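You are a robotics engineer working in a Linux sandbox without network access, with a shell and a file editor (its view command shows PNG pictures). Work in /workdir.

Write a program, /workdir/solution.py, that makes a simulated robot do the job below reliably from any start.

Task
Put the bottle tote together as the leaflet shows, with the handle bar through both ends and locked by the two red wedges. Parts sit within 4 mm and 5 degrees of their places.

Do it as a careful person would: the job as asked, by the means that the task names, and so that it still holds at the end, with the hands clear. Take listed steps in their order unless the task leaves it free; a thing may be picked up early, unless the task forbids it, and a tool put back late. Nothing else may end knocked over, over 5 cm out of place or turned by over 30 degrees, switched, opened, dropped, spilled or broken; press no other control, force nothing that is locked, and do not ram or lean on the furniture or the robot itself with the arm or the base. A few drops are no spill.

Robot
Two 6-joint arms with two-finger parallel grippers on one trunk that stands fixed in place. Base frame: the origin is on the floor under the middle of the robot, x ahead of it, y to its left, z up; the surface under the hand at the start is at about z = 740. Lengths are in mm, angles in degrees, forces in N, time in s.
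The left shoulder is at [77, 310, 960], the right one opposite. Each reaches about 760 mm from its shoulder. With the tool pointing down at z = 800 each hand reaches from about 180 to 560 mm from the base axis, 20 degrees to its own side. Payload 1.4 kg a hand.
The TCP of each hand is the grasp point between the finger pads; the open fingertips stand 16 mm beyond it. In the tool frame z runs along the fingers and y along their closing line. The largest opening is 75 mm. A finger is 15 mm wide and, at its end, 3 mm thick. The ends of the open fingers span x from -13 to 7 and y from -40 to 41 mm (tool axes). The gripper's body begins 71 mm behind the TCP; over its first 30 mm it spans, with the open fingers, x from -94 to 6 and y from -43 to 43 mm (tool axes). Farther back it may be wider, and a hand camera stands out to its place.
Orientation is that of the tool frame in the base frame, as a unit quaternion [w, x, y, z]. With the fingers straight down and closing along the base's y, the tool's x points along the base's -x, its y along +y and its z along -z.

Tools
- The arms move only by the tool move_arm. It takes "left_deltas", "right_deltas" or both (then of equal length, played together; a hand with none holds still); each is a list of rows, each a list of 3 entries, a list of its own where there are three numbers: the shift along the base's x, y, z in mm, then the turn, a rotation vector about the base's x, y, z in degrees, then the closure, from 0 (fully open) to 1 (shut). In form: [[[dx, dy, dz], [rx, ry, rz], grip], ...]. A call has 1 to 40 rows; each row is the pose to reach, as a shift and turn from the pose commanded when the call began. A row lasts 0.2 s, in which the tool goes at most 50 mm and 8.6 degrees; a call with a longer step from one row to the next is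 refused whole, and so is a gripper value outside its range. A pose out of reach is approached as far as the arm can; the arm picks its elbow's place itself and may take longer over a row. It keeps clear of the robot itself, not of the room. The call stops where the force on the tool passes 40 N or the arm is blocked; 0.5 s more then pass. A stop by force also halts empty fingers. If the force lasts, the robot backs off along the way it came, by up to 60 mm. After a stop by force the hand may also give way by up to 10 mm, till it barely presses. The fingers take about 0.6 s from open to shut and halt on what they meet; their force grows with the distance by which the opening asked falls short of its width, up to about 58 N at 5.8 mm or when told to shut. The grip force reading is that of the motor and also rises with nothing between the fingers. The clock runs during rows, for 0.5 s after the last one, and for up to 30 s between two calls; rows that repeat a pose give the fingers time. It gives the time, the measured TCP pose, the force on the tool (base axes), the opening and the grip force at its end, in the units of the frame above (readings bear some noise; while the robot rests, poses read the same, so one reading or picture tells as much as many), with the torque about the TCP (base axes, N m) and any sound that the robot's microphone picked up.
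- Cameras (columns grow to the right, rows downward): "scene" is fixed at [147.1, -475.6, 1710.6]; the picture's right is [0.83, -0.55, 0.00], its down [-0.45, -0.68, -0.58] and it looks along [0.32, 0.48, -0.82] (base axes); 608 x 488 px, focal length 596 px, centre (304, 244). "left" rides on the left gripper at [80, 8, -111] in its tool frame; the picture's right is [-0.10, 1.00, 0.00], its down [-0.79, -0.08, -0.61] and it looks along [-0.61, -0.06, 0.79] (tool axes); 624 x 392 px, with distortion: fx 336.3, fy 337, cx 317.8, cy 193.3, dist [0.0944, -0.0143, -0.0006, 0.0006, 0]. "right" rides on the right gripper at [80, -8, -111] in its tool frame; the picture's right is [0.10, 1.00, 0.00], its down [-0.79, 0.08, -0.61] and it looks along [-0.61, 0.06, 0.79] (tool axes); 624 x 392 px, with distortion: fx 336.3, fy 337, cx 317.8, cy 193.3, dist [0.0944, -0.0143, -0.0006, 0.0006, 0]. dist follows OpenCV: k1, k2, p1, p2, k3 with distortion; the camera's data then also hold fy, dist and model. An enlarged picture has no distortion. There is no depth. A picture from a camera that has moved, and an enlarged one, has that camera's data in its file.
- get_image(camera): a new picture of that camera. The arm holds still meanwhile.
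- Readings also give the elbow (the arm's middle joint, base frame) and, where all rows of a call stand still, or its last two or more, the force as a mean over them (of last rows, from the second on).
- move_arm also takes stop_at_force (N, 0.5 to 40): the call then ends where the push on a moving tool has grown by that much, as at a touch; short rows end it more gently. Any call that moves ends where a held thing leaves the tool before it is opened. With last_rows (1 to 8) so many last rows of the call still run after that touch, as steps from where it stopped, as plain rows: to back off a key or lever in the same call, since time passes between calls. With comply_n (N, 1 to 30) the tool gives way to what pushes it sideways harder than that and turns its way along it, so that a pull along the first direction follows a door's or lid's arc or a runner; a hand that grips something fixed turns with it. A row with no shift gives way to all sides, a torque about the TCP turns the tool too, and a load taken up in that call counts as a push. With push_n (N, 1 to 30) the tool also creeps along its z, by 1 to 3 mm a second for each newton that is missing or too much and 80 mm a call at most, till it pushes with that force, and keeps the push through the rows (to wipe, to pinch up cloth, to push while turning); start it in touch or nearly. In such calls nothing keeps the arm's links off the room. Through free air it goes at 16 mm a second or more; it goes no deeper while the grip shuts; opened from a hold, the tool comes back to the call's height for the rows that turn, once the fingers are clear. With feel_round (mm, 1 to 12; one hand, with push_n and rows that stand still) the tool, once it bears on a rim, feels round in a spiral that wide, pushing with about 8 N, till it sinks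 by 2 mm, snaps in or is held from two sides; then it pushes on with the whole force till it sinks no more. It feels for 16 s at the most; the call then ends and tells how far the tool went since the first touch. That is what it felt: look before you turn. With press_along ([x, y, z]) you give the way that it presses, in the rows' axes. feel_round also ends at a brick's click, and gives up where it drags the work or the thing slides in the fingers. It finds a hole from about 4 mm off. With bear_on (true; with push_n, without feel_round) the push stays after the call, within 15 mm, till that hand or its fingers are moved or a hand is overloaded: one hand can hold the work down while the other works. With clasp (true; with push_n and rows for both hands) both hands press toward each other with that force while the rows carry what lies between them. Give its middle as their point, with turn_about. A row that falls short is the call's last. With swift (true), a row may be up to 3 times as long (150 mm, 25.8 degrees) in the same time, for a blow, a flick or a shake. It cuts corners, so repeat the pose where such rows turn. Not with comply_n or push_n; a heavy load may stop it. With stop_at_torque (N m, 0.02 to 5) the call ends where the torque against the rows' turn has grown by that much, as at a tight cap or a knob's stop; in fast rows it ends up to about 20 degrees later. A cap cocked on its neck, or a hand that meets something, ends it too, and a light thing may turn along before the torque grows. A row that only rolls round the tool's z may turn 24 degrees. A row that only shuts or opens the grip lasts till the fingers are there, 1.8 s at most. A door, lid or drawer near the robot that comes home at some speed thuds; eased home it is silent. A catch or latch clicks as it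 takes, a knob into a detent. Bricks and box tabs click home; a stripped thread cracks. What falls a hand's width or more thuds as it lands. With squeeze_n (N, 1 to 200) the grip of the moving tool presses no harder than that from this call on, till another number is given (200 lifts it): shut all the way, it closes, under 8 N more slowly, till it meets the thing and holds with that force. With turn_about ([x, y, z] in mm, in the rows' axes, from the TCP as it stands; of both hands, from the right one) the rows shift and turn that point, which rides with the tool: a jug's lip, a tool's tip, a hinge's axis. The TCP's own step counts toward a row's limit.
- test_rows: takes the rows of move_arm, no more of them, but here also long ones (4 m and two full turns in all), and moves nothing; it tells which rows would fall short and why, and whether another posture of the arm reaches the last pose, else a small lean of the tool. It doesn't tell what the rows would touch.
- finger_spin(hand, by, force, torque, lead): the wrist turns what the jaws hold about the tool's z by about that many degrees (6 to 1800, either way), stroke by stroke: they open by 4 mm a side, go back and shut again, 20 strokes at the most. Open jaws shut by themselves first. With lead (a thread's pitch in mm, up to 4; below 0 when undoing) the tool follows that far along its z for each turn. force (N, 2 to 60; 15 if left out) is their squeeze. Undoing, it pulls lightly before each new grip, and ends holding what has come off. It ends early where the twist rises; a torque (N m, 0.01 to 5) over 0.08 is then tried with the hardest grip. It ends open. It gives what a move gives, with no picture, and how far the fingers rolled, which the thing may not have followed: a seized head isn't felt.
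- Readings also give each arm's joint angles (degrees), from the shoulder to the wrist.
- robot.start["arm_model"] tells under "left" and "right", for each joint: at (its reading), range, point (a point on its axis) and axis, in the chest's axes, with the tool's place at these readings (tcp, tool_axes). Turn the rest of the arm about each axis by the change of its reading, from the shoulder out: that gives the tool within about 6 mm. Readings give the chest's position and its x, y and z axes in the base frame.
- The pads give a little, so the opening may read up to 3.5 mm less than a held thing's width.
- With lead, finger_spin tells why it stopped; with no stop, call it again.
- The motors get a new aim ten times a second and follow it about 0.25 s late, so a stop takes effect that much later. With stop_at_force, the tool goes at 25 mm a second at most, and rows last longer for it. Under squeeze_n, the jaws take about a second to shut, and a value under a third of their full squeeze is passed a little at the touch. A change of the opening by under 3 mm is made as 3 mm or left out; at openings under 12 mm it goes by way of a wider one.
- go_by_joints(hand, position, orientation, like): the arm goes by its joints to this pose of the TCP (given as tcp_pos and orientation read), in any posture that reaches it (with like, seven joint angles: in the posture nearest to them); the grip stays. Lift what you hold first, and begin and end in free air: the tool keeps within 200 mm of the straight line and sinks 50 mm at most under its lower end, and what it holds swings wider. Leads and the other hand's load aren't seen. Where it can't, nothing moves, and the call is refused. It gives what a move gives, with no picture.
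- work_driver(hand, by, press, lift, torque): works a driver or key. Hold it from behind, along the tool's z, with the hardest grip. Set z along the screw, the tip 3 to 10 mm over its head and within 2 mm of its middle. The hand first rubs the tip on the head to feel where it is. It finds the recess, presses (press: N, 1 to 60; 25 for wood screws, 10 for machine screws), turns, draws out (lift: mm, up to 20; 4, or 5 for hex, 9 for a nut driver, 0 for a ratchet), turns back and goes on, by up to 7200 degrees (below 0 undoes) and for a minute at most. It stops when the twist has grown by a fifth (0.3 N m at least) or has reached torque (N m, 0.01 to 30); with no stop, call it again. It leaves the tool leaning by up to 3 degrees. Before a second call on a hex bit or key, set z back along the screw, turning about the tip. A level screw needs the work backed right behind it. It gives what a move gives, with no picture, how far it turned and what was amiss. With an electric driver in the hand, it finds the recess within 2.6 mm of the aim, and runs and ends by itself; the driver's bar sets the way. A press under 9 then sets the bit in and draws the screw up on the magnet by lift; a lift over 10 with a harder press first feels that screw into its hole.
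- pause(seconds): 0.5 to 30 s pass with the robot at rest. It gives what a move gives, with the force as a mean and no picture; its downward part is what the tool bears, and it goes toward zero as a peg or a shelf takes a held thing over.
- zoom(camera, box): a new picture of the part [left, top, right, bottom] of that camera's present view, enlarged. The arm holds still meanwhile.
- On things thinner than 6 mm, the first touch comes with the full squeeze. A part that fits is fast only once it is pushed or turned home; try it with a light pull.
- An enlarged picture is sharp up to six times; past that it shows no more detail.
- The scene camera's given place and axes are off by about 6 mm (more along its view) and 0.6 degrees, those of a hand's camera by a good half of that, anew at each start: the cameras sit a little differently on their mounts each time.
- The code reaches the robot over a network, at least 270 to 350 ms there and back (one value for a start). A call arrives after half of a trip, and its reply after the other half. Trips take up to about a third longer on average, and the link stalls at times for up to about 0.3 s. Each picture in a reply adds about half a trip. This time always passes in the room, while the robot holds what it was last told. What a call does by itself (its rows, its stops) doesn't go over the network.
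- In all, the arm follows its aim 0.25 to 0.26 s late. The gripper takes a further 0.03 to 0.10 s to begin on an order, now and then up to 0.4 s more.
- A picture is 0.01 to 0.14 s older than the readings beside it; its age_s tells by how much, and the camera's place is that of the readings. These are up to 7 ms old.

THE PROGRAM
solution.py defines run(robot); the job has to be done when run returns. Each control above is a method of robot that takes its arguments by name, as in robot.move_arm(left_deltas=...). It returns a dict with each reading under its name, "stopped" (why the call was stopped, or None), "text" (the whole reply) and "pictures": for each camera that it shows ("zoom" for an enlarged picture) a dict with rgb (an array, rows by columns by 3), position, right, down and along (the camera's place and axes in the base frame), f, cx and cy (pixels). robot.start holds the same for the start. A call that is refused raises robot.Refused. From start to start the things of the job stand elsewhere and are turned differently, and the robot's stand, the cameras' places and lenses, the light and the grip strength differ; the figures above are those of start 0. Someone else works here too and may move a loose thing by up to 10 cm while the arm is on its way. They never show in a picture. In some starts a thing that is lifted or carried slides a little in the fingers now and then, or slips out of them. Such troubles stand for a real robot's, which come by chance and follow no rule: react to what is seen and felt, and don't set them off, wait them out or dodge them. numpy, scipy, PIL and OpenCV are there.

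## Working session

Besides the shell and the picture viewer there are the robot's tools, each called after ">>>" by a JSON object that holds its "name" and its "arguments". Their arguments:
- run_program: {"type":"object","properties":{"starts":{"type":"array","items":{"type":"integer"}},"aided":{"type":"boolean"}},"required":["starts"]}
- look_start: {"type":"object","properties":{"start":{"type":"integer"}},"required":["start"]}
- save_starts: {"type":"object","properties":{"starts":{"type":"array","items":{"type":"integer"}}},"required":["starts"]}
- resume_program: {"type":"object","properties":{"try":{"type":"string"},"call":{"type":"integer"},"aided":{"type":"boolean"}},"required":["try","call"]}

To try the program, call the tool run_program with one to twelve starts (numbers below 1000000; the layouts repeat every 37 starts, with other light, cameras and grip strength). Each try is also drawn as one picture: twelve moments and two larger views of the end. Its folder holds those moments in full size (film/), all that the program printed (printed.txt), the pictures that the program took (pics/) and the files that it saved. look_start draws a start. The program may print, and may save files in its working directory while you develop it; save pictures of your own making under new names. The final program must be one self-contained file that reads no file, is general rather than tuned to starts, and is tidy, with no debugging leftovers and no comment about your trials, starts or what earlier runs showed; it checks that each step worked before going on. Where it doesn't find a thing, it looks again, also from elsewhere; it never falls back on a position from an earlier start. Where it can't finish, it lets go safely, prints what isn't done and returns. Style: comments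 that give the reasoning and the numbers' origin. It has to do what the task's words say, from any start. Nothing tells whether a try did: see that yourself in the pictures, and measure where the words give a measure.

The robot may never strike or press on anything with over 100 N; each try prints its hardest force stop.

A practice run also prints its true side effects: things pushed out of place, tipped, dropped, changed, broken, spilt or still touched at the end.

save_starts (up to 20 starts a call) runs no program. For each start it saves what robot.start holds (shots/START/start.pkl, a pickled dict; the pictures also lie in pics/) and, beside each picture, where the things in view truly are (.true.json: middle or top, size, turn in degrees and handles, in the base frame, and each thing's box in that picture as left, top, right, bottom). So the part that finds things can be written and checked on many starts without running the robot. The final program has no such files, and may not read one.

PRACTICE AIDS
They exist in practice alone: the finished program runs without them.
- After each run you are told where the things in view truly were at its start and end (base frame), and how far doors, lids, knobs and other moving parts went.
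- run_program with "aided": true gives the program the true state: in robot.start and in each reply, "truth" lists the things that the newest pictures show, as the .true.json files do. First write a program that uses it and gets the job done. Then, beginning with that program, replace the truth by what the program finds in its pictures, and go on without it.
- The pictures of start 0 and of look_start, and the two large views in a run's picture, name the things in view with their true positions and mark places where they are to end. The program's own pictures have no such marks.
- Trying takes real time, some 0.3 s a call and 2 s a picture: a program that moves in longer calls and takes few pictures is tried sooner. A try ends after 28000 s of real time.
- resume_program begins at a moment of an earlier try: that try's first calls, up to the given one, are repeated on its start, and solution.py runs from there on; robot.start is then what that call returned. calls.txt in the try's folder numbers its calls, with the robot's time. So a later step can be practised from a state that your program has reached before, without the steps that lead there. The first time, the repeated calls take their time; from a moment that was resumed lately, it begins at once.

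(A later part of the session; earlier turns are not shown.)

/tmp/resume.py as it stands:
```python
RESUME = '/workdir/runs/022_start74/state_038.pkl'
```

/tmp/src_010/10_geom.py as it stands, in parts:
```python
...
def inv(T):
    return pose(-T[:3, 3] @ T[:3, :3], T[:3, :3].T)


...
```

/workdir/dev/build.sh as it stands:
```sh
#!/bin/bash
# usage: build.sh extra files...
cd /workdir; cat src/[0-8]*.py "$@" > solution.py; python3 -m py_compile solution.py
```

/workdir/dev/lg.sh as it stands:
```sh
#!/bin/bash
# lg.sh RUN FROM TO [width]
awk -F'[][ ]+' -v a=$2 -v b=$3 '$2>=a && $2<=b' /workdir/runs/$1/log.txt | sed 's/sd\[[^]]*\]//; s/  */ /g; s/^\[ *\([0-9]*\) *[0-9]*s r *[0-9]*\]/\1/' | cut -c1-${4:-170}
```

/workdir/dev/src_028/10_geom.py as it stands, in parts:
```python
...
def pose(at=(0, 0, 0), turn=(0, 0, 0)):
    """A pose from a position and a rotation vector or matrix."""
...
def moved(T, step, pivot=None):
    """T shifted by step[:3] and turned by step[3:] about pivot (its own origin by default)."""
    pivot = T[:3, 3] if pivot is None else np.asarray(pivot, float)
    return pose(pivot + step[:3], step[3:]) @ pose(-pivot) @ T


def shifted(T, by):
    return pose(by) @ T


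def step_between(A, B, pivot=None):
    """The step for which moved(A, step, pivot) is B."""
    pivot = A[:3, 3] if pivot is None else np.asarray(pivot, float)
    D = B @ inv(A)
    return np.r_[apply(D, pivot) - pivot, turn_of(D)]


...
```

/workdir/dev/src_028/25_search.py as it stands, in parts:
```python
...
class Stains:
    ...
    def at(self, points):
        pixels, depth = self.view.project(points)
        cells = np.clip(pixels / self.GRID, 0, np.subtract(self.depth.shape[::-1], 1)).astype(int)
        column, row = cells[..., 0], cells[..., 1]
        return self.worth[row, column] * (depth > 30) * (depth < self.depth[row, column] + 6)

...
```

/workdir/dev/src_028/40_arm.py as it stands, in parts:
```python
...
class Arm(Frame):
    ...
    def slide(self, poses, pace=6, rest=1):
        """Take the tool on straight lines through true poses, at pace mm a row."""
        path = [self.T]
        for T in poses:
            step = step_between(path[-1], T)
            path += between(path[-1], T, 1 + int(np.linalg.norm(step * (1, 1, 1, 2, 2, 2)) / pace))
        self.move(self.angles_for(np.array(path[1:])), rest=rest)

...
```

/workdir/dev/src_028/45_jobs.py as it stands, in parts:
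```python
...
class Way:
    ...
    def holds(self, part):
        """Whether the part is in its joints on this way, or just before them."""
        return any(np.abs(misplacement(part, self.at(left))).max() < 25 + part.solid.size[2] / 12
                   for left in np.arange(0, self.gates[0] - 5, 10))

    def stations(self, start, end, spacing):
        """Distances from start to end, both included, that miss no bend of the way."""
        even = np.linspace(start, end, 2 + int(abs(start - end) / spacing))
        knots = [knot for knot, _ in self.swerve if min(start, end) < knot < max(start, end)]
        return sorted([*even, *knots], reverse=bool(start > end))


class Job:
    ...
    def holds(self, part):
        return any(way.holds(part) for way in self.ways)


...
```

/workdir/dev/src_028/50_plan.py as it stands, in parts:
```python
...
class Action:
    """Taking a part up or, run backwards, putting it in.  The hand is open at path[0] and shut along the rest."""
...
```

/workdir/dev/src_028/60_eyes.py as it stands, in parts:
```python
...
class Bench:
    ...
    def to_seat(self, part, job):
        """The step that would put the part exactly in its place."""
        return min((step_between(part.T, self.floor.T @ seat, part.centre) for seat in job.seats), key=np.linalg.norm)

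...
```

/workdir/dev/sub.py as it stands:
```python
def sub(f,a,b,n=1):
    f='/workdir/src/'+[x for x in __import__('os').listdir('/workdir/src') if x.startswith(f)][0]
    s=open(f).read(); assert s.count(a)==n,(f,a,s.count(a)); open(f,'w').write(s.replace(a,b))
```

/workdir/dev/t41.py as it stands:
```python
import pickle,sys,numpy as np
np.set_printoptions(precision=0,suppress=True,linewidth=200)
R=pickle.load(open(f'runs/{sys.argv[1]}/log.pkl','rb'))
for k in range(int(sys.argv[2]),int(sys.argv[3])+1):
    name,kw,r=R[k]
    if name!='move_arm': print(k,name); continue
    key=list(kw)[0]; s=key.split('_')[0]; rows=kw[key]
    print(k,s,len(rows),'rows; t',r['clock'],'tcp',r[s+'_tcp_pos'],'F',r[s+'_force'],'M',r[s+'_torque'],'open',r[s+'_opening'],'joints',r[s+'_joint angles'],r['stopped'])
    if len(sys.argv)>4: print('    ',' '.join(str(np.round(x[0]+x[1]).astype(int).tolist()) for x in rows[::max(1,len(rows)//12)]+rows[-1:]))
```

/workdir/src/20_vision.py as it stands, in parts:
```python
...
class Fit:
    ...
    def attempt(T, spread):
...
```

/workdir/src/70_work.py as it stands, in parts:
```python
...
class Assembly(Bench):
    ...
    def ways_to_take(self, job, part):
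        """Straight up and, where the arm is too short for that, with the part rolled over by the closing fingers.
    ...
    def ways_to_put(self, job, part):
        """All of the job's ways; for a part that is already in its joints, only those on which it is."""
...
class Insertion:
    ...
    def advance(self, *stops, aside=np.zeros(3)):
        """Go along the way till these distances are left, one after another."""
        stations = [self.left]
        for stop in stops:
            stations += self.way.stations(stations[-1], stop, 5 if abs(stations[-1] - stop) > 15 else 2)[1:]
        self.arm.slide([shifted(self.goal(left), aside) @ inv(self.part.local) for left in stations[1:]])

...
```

```bash
cd /workdir && dev/lg.sh 028_start28 378 402 175; echo;  dev/lg.sh 029_start57 252 278 175; echo; dev/lg.sh 029_start65 358 380 175
```

```text
378 look r:96/0.86 l:524/0.91 s:297/0.94 | bar 200/0.96 w0.70 [ -0.2 -31.4 171.4] yaw -90.5 up [-0. 0.1] ERR [-0.2 -0.4 -0.6] yaw 0.5 truetilt 1
378 left 35.5 astray 0.6 mates [ -0.5 -92.3 103.5] [0. 2.] [ 0.6 96.5 103.4] [0. 1.3]
379 advance [0 0] -> left 1.2 astray 0.4
382 look r:149/0.90 l:240/0.89 s:285/0.91 | bar 137/0.88 w0.42 [ 0.1 2.3 171. ] yaw -90.6 up [0.4 0.1] ERR [ 0.1 -0.7 -1. ] yaw 0.4 truetilt 1
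382 left 2.9 astray 1.0 mates [ -0.5 -91.8 103.5] [-0. 2.6] [ 0.6 97. 103.5] [0. 1.6]
383 advance [0 0] -> left 0.2 astray 0.6
385 distrust left 1.5
386 look r:133/0.78 l:241/0.87 s:230/0.77 | bar 131/0.87 w0.26 [ -0. -7.3 171.3] yaw -90.7 up [0.3 0.5] ERR [ -0. -13.3 -0.7] yaw 0.3 truetilt 1
386 left 10.2 astray 1.6 mates [ -0.6 -92.2 103.5] [-0. 0.8] [ 0.6 96.1 103.4] [0. 0.6]
387 advance [-8.2 0. ] -> left 0.8 astray 1.5
390 look r:135/0.73 l:238/0.89 s:221/0.76 | bar 126/0.89 w0.32 [ -0.3 18.5 170.6] yaw -90.2 up [-0.3 -0.2] ERR [-0.3 1.5 -0.4] yaw -0.2 truetilt 0
390 left -16.9 astray 0.8 mates [ -0.6 -92.7 103.5] [-0. 0.4] [ 0.6 95.5 103.3] [ 0. -0.2]
391 advance [0 0] -> left 0.1 astray 0.8
394 look r:136/0.80 l:238/0.85 s:267/0.86 | bar 136/0.87 w0.41 [ -0.2 0. 171. ] yaw -90.4 up [0.1 0.2] ERR [-0.2 0. -1. ] yaw -0.4 truetilt 1
394 left 1.1 astray 1.3 mates [ -0.6 -92.8 103.5] [-0. 0.1] [ 0.5 94.9 103.4] [-0.1 -0.1]
400 look r:177/0.97 l:256/0.91 s:296/0.91 | bar 139/0.92 w0.48 [ -0.2 -0.7 170.3] yaw -90.4 up [-0.5 0. ] ERR [-0.2 -0.7 -0.7] yaw -0.4 truetilt 0
400 wedge TAKE left wedge 2 cost 2.1 act 0.0 at [-2. 0. 66.] z [0.94, 0.0, -0.34] x [-0.3 0. -0.9] open 34 back 75.0

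252 look r:99/0.90 l:185/0.96 s:59/0.98 | rail 2 93/0.92 w0.81 [ 68.9 -0.6 110.3] yaw -89.9 up [-5. 0.] 
252 left 32.3 astray 0.5 mates [ 0.4 94. 103.5] [ 0. -0.] [ 0.4 -94.4 103.5] [-0.1 -0. ]
253 advance [25] -> left 24.3 astray 1.8
256 look r:100/0.93 l:178/0.96 s:60/0.98 | rail 2 92/0.93 w0.70 [ 68.6 -0.6 101.9] yaw -89.9 up [-4.9 0.1] 
256 left 24.1 astray 0.7 mates [ 0.2 94. 103.5] [ 0. -0.1] [ 0.3 -94.3 103.5] [-0.1 -0.1]
257 advance [22 14] -> left 13.3 astray 0.9
260 look r:96/0.93 l:176/0.97 s:56/0.98 | rail 2 88/0.95 w0.71 [69.6 -0.1 90.9] yaw -89.9 up [-5.1 -0.1] 
260 left 13.1 astray 0.6 mates [ 0. 94. 103.5] [ 0. -0.1] [ 0.4 -94.3 103.5] [-0.2 -0. ]
261 advance [6] -> left 5.7 astray 0.8
264 look r:103/0.98 l:169/0.95 s:56/0.90 | rail 2 84/0.92 w0.32 [69.7 12.7 83.5] yaw -89.8 up [-5.2 -0.4] 
264 left 6.1 astray 13.1 mates [ -0.3 93.9 103.5] [-0.1 -0.1] [ 0.3 -94.2 103.5] [-0.1 -0.1]
270 look r:95/0.86 l:182/0.92 s:70/0.97 | rail 2 89/0.90 w0.57 [69.4 -0.1 77.6] yaw -89.9 up [-1.6 0. ] 
270 rail TAKE right rail 1 cost 2.3 act 0.0 at [-16. 0. 45.] z [-0.5, -0.0, -0.87] x [ 0.9 0. -0.5] open 32 back 60.0
275 look r:147/0.85 s:128/0.76 | rail 1 84/0.95 w0.86 [ -80.3 -280.1 20.7] yaw -89.9 up [-0.4 -0.1] 

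359 look r:148/0.91 l:244/0.93 | bar 75/0.93 w0.23 [ 0.1 0.7 170.6] yaw -90.0 up [0.3 0.3] 
359 left 1.9 astray 1.7 mates [ -0.2 -92.6 103.4] [0.1 1.6] [ -0.1 94.8 103.5] [0.1 0.9]
360 advance [-1.5 0. ] -> left -0.1 astray 0.7
362 look r:162/0.92 l:237/0.92 | bar 73/0.87 w0.18 [ -0. 3.5 171. ] yaw -90.1 up [-0. -0.2] 
362 left -2.9 astray 0.2 mates [ -0.3 -93.6 103.5] [0.1 0.7] [ 0. 94. 103.4] [ 0.1 -0.1]
363 advance [0 0] -> left -0.7 astray 0.6
365 look r:159/0.90 l:244/0.95 | bar 78/0.95 w0.71 [ 0.1 12.2 170.9] yaw -90.1 up [-0.2 0. ] 
365 left -12.2 astray 0.9 mates [ -0.2 -94.2 103.5] [0.2 0.4] [ 0.1 93.7 103.4] [ 0.1 -0.1]
366 advance [9. 0.] -> left 1.1 astray 0.9
368 look r:126/0.89 l:248/0.93 | bar 81/0.98 w0.89 [ 0.2 -10.7 170.8] yaw -90.4 up [0.1 0.5] 
368 left 11.9 astray 2.1 mates [ -0.3 -93.7 103.5] [0.2 0.9] [ 0. 94.2 103.5] [0.1 0.4]
369 advance [0 0] -> left 1.5 astray 2.2
371 look r:153/0.94 l:230/0.87 | bar 75/0.91 w0.33 [ -0. -0. 171.1] yaw -90.2 up [ 0.3 -0. ] 
371 left 0.5 astray 0.6 mates [ -0.3 -93.9 103.5] [0.2 0.3] [ 0.1 94.1 103.5] [0.1 0.3]
376 look r:174/0.92 l:263/0.93 | bar 79/0.90 w0.37 [ -0.1 0.3 170.7] yaw -90.0 up [-0.5 -0. ] 
376 wedge TAKE left wedge 2 cost 2.1 act 0.0 at [-2. 0. 66.] z [0.94, 0.0, -0.34] x [-0.3 0. -0.9] open 34 back 75.0
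```

```bash
cd /workdir && python3 - <<'E'
import sys; sys.path.insert(0,'dev')
from sub import sub
sub('20','''    borne out, and sunk, swung round or both in the fingers."""
    loose = loose or {}
    starts, believed = {frame: frame.local for frame in [*loose, part]}, part.T
''','''    borne out, and sunk, swung round or both in the fingers.  thorough: its believed pose counts for little."""
    loose = loose or {}
    starts, believed = {frame: frame.local for frame in [*loose, part]}, part.T
    pads = (part.parent or part).T @ pose(6 * Z)  # about which a held part can swing
''')
sub('20','''        fit.score -= min(np.linalg.norm(step_between(believed, part.T)) ** 0.5, 7)
''','''        fit.score -= min(np.linalg.norm(step_between(believed, part.T)) ** 0.5, 7)
        if part.parent and not thorough:
            # From one look to the next a load may sink or swing, but nothing moves it sideways in the fingers.
            fit.score -= 3 * np.linalg.norm(step_between(part.parent.T @ starts[part], part.T, pads[:3, 3])[:2])
''')
sub('20','''    best = attempt(believed, spread)
    pads = (part.parent or part).T @ pose(6 * Z)  # about which a held part can swing
''','''    best = attempt(believed, spread)
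''')
sub('70','''        """Get clear of the joints, so that the part can be gripped anew or tried again."""
        if self.left < self.way.gates[0]:
            self.advance(self.way.start)
        else:
            self.arm.slide([shifted(self.arm.T, -10 * self.way.heading)])
''','''        """Get clear of the joints, so that the part can be gripped anew or tried again.  How it lies in the fingers
        may be misjudged, so the hand isn't steered by that but goes back as it came."""
        way, left = self.way, self.left
        hand, clear = inv(way.at(left)) @ self.arm.T, way.start if left < way.gates[0] else left + 10
        self.arm.slide([way.at(station) @ hand for station in way.stations(left, clear, 5)[1:]])
''')
sub('70','''    def ways_to_take(self, part, in_joint):
        """Straight up and, where the arm is too short for that, with the part rolled over by the closing fingers."""
        without = self.obstacles(part)
        obstacles = (self.obstacles(), without)
        if in_joint:
            return [Action(part, [part.T], obstacles, (22, 11), 0)]
''','''    def ways_to_take(self, job, part):
        """Straight up and, where the arm is too short for that, with the part rolled over by the closing fingers.
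        One that is in its joints isn't lifted, but may be stood upright by them."""
        without = self.obstacles(part)
        obstacles = (self.obstacles(), without)
        if job.holds(part):
            righting = self.to_seat(part, job) * (0, 0, 0, 1, 1, 0)
            return [Action(part, [moved(part.T, share * righting, part.centre)], obstacles, (22, 11), share)
                    for share in (0, 0.5, 1)]
''')
sub('70','''            to_put, in_joint = self.ways_to_put(job, part), job.holds(part)
''','''            to_put = self.ways_to_put(job, part)
''')
sub('70','''self.ways_to_take(part, in_joint)''','''self.ways_to_take(job, part)''')
sub('70','''(4 if holder else 8) and not in_joint:''','''(4 if holder else 8) and not job.holds(part):''')
E
grep -n "def step_between" -A8 src/10_geom.py; awk 'length>120{print FILENAME": "FNR}' src/*.py; cat dev/resume.sh; ls runs/029_start67/state_*
```

```text
65:def step_between(A, B, pivot=None):
66-    """The step for which moved(A, step, pivot) is B."""
67-    pivot = A[:3, 3] if pivot is None else np.asarray(pivot, float)
68-    D = B @ inv(A)
69-    return np.r_[apply(D, pivot) - pivot, turn_of(D)]
70-
71-
72-def between(A, B, count):
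73-    """count evenly spaced poses on the straight way from A to B, B being the last."""
#!/bin/bash
# usage: resume.sh runs/013_start0 101
cd /workdir; echo "RESUME = '/workdir/$1/state_$(printf %03d $2).pkl'" > /tmp/resume.py; dev/build.sh dev/log.py "${@:3}" /tmp/resume.py
runs/029_start67/state_028.pkl
runs/029_start67/state_040.pkl
runs/029_start67/state_068.pkl
runs/029_start67/state_079.pkl
runs/029_start67/state_100.pkl
runs/029_start67/state_113.pkl
runs/029_start67/state_142.pkl
runs/029_start67/state_154.pkl
runs/029_start67/state_183.pkl
runs/029_start67/state_198.pkl
runs/029_start67/state_202.pkl
runs/029_start67/state_208.pkl
runs/029_start67/state_215.pkl
runs/029_start67/state_222.pkl
runs/029_start67/state_229.pkl
runs/029_start67/state_236.pkl
runs/029_start67/state_244.pkl
runs/029_start67/state_253.pkl
runs/029_start67/state_269.pkl
runs/029_start67/state_282.pkl
runs/029_start67/state_315.pkl
runs/029_start67/state_326.pkl
runs/029_start67/state_346.pkl
runs/029_start67/state_369.pkl
runs/029_start67/state_406.pkl
runs/029_start67/state_417.pkl
runs/029_start67/state_454.pkl
runs/029_start67/state_472.pkl
runs/029_start67/state_494.pkl
runs/029_start67/state_569.pkl
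runs/029_start67/state_584.pkl
runs/029_start67/state_612.pkl
runs/029_start67/state_624.pkl
```

```bash
cd /workdir && dev/resume.sh runs/029_start67 198
```

```text
(no output)
```

>>> {"name": "resume_program", "arguments": {"try": "029_start67", "call": 198, "aided": true}}

```text
start 67: the program ran to its end; ended at 1620 s after 390 calls; force stops 0; side effects: none; picture: runs/030_start67/film.png
truly, at the start (base frame, mm): tote end middle [460.0, 370.0, 849.0], turned 0.0 degrees; tote end middle [460.0, 305.0, 849.0], turned 0.0 degrees; long divider middle [505.0, -230.0, 793.0], turned -90.0 degrees; short divider middle [450.0, 240.0, 789.0], turned 0.0 degrees; side rail middle [395.0, -230.0, 775.0], turned -90.0 degrees; side rail middle [451.0, -269.0, 775.0], turned -90.0 degrees; handle bar middle [640.0, -230.0, 778.0], turned -90.0 degrees; tusk wedge middle [405.0, 435.0, 790.0], turned 0.0 degrees; tusk wedge middle [475.0, 435.0, 790.0], turned 0.0 degrees
truly, at the end (base frame, mm): tote end middle [476.0, -44.0, 859.0], turned 0.0 degrees; tote end middle [476.0, 143.0, 859.0], turned 0.0 degrees; long divider middle [475.0, 49.0, 803.0], turned -90.0 degrees; short divider middle [475.0, 50.0, 807.0], turned 0.0 degrees; side rail middle [544.0, 50.0, 833.0], turned -90.0 degrees; side rail middle [408.0, 50.0, 833.0], turned 90.0 degrees; handle bar middle [476.0, 50.0, 926.0], turned -90.0 degrees; tusk wedge middle [477.0, 156.0, 939.0], turned 0.0 degrees; tusk wedge middle [476.0, -57.0, 939.0], turned -1.0 degrees
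[200] the left arm didn't get where it was sent
[203] the left arm didn't get where it was sent
[208] the left arm can't reach there
[297] the right arm can't reach there
```

```bash
cd /workdir && dev/lg.sh 030_start67 198 235 175 | head -30; echo; dev/lg.sh 030_start67 283 330 175 | head -30; python3 dev/t41.py 030_start67 1 12 | cut -c1-200
```

```text
198 long divider TAKE left long divider cost 4.2 act 0.5 at [-43. 0. 81.] z [0.0, 0.0, -1.0] x [-1. 0. -0.] open 30 back 60.0
200 PRINT the left arm didn't get where it was sent
201 long divider TAKE left long divider cost 5.2 act 1.0 at [-67. 0. 77.] z [-0.17, -0.0, -0.98] x [-1. 0. 0.2] open 30 back 60.0
203 PRINT the left arm didn't get where it was sent
204 long divider TAKE left long divider cost 7.2 act 0.5 at [-43. 0. 81.] z [0.0, 0.0, -1.0] x [-1. 0. -0.] open 30 back 45.0
208 look l:284/0.88 s:42/0.86 | long divider 48/0.89 w0.78 [ 5.7 -1.1 47.7] yaw -90.0 up [10.1 -0. ] ERR [-0.3 -0.1 -0.3] yaw 0.0 truetilt 10
208 PRINT the left arm can't reach there
209 long divider TAKE left long divider cost 9.2 act 1.0 at [-67. 0. 77.] z [-0.17, -0.0, -0.98] x [-1. 0. 0.2] open 30 back 45.0
212 look l:165/0.85 s:25/0.96 | long divider 17/1.00 w1.00 [ 5.3 -1.2 47.9] yaw -90.0 up [10.5 -0.1] ERR [-0.7 -0.2 -0.1] yaw 0.0 truetilt 10
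217 gripped 7.3 of 8.0 lag [ 0. -0.5 0.5 -0.2 -0. -0.1]
217 lifted long divider bottom 8.2
217 long divider PUT left long divider cost 6.7 act 0.0 at [-67. 0. 77.] z [-0.17, -0.0, -0.98] x [-1. 0. 0.2] open 24 back 60.0
218 watcher [-275.8 -231.7 218. ]
222 look l:126/0.82 r:358/0.89 s:158/0.93 | long divider 56/0.92 w0.82 [ 2.1 0. 47.8] yaw -90.0 up [ 1.4 -0. ] ERR [ 0.1 0. -0.2] yaw 0.0 truetilt 2
222 left -0.0 astray 0.7 mates [ 0.9 -94.4 103.6] [-0.2 -0.1] [ 1. 93.6 103.6] [0.1 0.1]
223 advance [-3] -> left 0.3 astray 0.1
226 look l:143/0.86 r:188/0.96 s:157/0.95 | long divider 46/0.98 w0.86 [ 1.1 0.2 48.1] yaw -89.8 up [-0. 0.3] ERR [0.1 0.2 0.1] yaw 0.2 truetilt 0
226 left 0.5 astray 1.0 mates [ 1.1 -94.4 103.6] [-0.3 -0.2] [ 1. 93.5 103.5] [ 0. -0.]
232 look l:153/0.86 r:207/0.95 s:160/0.95 | long divider 72/0.95 w0.91 [ 0.5 -0.2 47.9] yaw -89.9 up [-0.1 0. ] ERR [ 0.5 -0.2 -0.1] yaw 0.1 truetilt 0
232 short divider TAKE left short divider cost 1.8 act 0.0 at [29. 0. 48.] z [0.34, 0.0, -0.94] x [-0.9 0. -0.3] open 30 back 60.0
235 look l:135/0.57 | short divider 21/0.91 w0.74 [-193.4 -80.1 19.4] yaw -45.0 up [ 0.1 -0.1] ERR [-0.4 -0.1 0.4] yaw 0.0 truetilt 0

287 gripped 9.1 of 10.0 lag [ 0.1 -0.5 0.3 -0.2 -0. 0.2]
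290 look r:98/0.94 s:232/0.80 | rail 1 66/0.89 w0.59 [ -78.8 -279.3 55.9] yaw -90.4 up [-0.1 0.6] ERR [ 0.2 -0.3 -1.1] yaw -0.4 truetilt 0
290 lifted rail 1 bottom 34.7
290 rail PUT right rail 1 cost 6.7 act 0.0 at [118. -1. 28.] z [-0.51, -0.0, -0.86] x [-0.9 0. 0.5] open 26 back 60.0
292 watcher [-240. -0.2 345.5]
296 look r:138/0.93 l:469/0.90 s:255/0.91 | rail 1 177/0.99 w0.88 [ 57.7 -2. 133.3] yaw -90.0 up [ 0.4 -0.1] ERR [ 0.7 -0. 0.3] yaw -0.0 truetilt 1
296 left 55.4 astray 11.3 mates [ 0.8 -94.8 103.5] [-0. 0.] [ 1. 93.4 103.5] [0.2 0.1]
297 PRINT the right arm can't reach there
299 watcher [-103.6 -62.6 380.5]
303 look r:135/0.89 l:466/0.92 s:161/0.95 | rail 1 145/1.00 w1.00 [ 53.8 -2.3 132.2] yaw -90.0 up [1.7 0.2] ERR [ 0.8 -0.3 -0.8] yaw -0.0 truetilt 2
303 rail PUT right rail 1 cost 11.8 act 3.0 at [119. -1. 31.] z [-0.51, -0.01, -0.86] x [-0.9 0. 0.5] open 26 back 60.0
304 watcher [-160.4 1.7 285.1]
308 look r:133/0.88 l:370/0.90 s:229/0.89 | rail 1 170/0.99 w0.96 [ 52.8 -2. 133.5] yaw -90.0 up [1.5 0.4] ERR [ 0.8 -0. -0.5] yaw -0.0 truetilt 2
308 left 56.8 astray 19.5 mates [ 1. -94.9 103.5] [0. 0.1] [ 1.2 93.4 103.5] [0.2 0.1]
309 advance [45] -> left 48.6 astray 2.9
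312 look r:131/0.90 l:198/0.96 s:259/0.90 | rail 1 148/0.97 w0.92 [ 74.9 1.9 128.1] yaw -90.1 up [-4.9 -0.3] ERR [-0.1 -0.1 0.1] yaw -0.1 truetilt 4
312 left 50.7 astray 5.0 mates [ 0.9 -94.8 103.5] [0. 0.] [ 1.2 93.4 103.5] [0.1 0.1]
313 advance [45] -> left 43.7 astray 1.4
316 look r:132/0.89 l:187/0.98 s:253/0.91 | rail 1 149/0.99 w0.91 [ 71.1 1.1 121.4] yaw -90.1 up [-4.7 -0.2] ERR [0.1 0.1 0.4] yaw -0.1 truetilt 4
316 left 43.9 astray 1.8 mates [ 0.9 -94.9 103.6] [-0. 0.1] [ 1.3 93.4 103.5] [0. 0.1]
317 advance [43] -> left 41.3 astray 0.8
318 advance [42 34] -> left 34.7 astray 0.3
321 look r:131/0.92 l:172/0.96 s:248/0.91 | rail 1 145/0.97 w0.77 [ 70.3 -0.3 112.6] yaw -90.1 up [-5.3 0.1] ERR [ 0.3 -0.3 -0.4] yaw -0.1 truetilt 5
321 left 34.8 astray 0.4 mates [ 1. -94.9 103.6] [-0.1 0. ] [ 1.3 93.4 103.5] [-0. 0.1]
322 advance [25] -> left 23.7 astray 0.9
325 look r:126/0.91 l:168/0.98 s:232/0.92 | rail 1 138/0.98 w0.86 [ 68.8 -0.9 100.8] yaw -90.0 up [-5. 0.2] ERR [ 0.8 0.1 -0.2] yaw -0.0 truetilt 4
325 left 23.2 astray 1.3 mates [ 1. -94.9 103.6] [-0.1 0.1] [ 1.3 93.4 103.5] [0. 0.1]
326 advance [22 14] -> left 13.5 astray 0.7
329 look r:114/0.90 l:162/0.98 s:225/0.90 | rail 1 127/0.98 w0.66 [69.5 -0.8 91.7] yaw -90.1 up [-5.1 0.1] ERR [ 0.5 0.2 -0.3] yaw -0.1 truetilt 5
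329 left 13.9 astray 0.6 mates [ 0.9 -95. 103.6] [-0.1 0.1] [ 1.3 93.3 103.5] [0. 0.1]
1 left 23 rows; t 572.9 tcp [499.7, 73.4, 910.3] F [-2.1, 1.8, -0.7] M [-0.07, -0.17, -0.01] open 29.7 joints [31.8, 59.1, 0.0, 31.9, 83.3, 90.4, -58.2] None
2 left 8 rows; t 575.3 tcp [466.1, 74.0, 933.0] F [1.1, 0.7, 0.7] M [0.03, 0.02, 0.03] open 29.7 joints [33.5, 48.4, 0.0, 46.4, 81.7, 88.5, -65.6] None
3 zoom
4 left 7 rows; t 580.0 tcp [489.2, 88.1, 904.0] F [-0.2, 1.2, -1.0] M [-0.09, -0.13, -0.01] open 29.7 joints [34.1, 59.0, 0.0, 35.7, 84.3, 100.1, -55.2] None
5 left 8 rows; t 582.5 tcp [465.7, 72.6, 931.3] F [0.7, -0.7, 0.7] M [0.01, 0.03, 0.0] open 29.7 joints [33.7, 48.9, 0.0, 45.7, 82.1, 88.6, -65.4] None
6 zoom
7 left 7 rows; t 587.5 tcp [481.9, 82.8, 896.1] F [0.1, -0.4, 0.1] M [-0.02, 0.03, 0.03] open 29.7 joints [31.9, 57.9, 0.0, 37.7, 83.7, 90.6, -57.9] None
8 zoom
9 get_image
10 zoom
11 zoom
12 left 5 rows; t 599.1 tcp [478.4, 101.1, 886.2] F [-0.7, 0.8, -0.2] M [-0.04, -0.02, 0.0] open 29.7 joints [33.4, 58.9, 0.0, 40.5, 84.2, 99.8, -56.0] None
```

```bash
cd /workdir && ls && ls runs | tail -20 && wc -l src/*.py && cat dev/build.sh
```

```text
__pycache__
dev
pics
runs
shots
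solution.py
src
start0
027_start23
027_start24
027_start27
028_start21
028_start22
028_start24
028_start28
029_start57
029_start58
029_start59
029_start60
029_start61
029_start62
029_start63
029_start64
029_start65
029_start66
029_start67
029_start68
030_start67
   259 src/10_geom.py
    53 src/15_kit.py
   389 src/20_vision.py
   112 src/25_search.py
    74 src/30_kin.py
   226 src/40_arm.py
   118 src/45_jobs.py
   437 src/50_plan.py
   374 src/60_eyes.py
   575 src/70_work.py
  2617 total
#!/bin/bash
# usage: build.sh extra files...
cd /workdir; cat src/[0-8]*.py "$@" > solution.py; python3 -m py_compile solution.py
```

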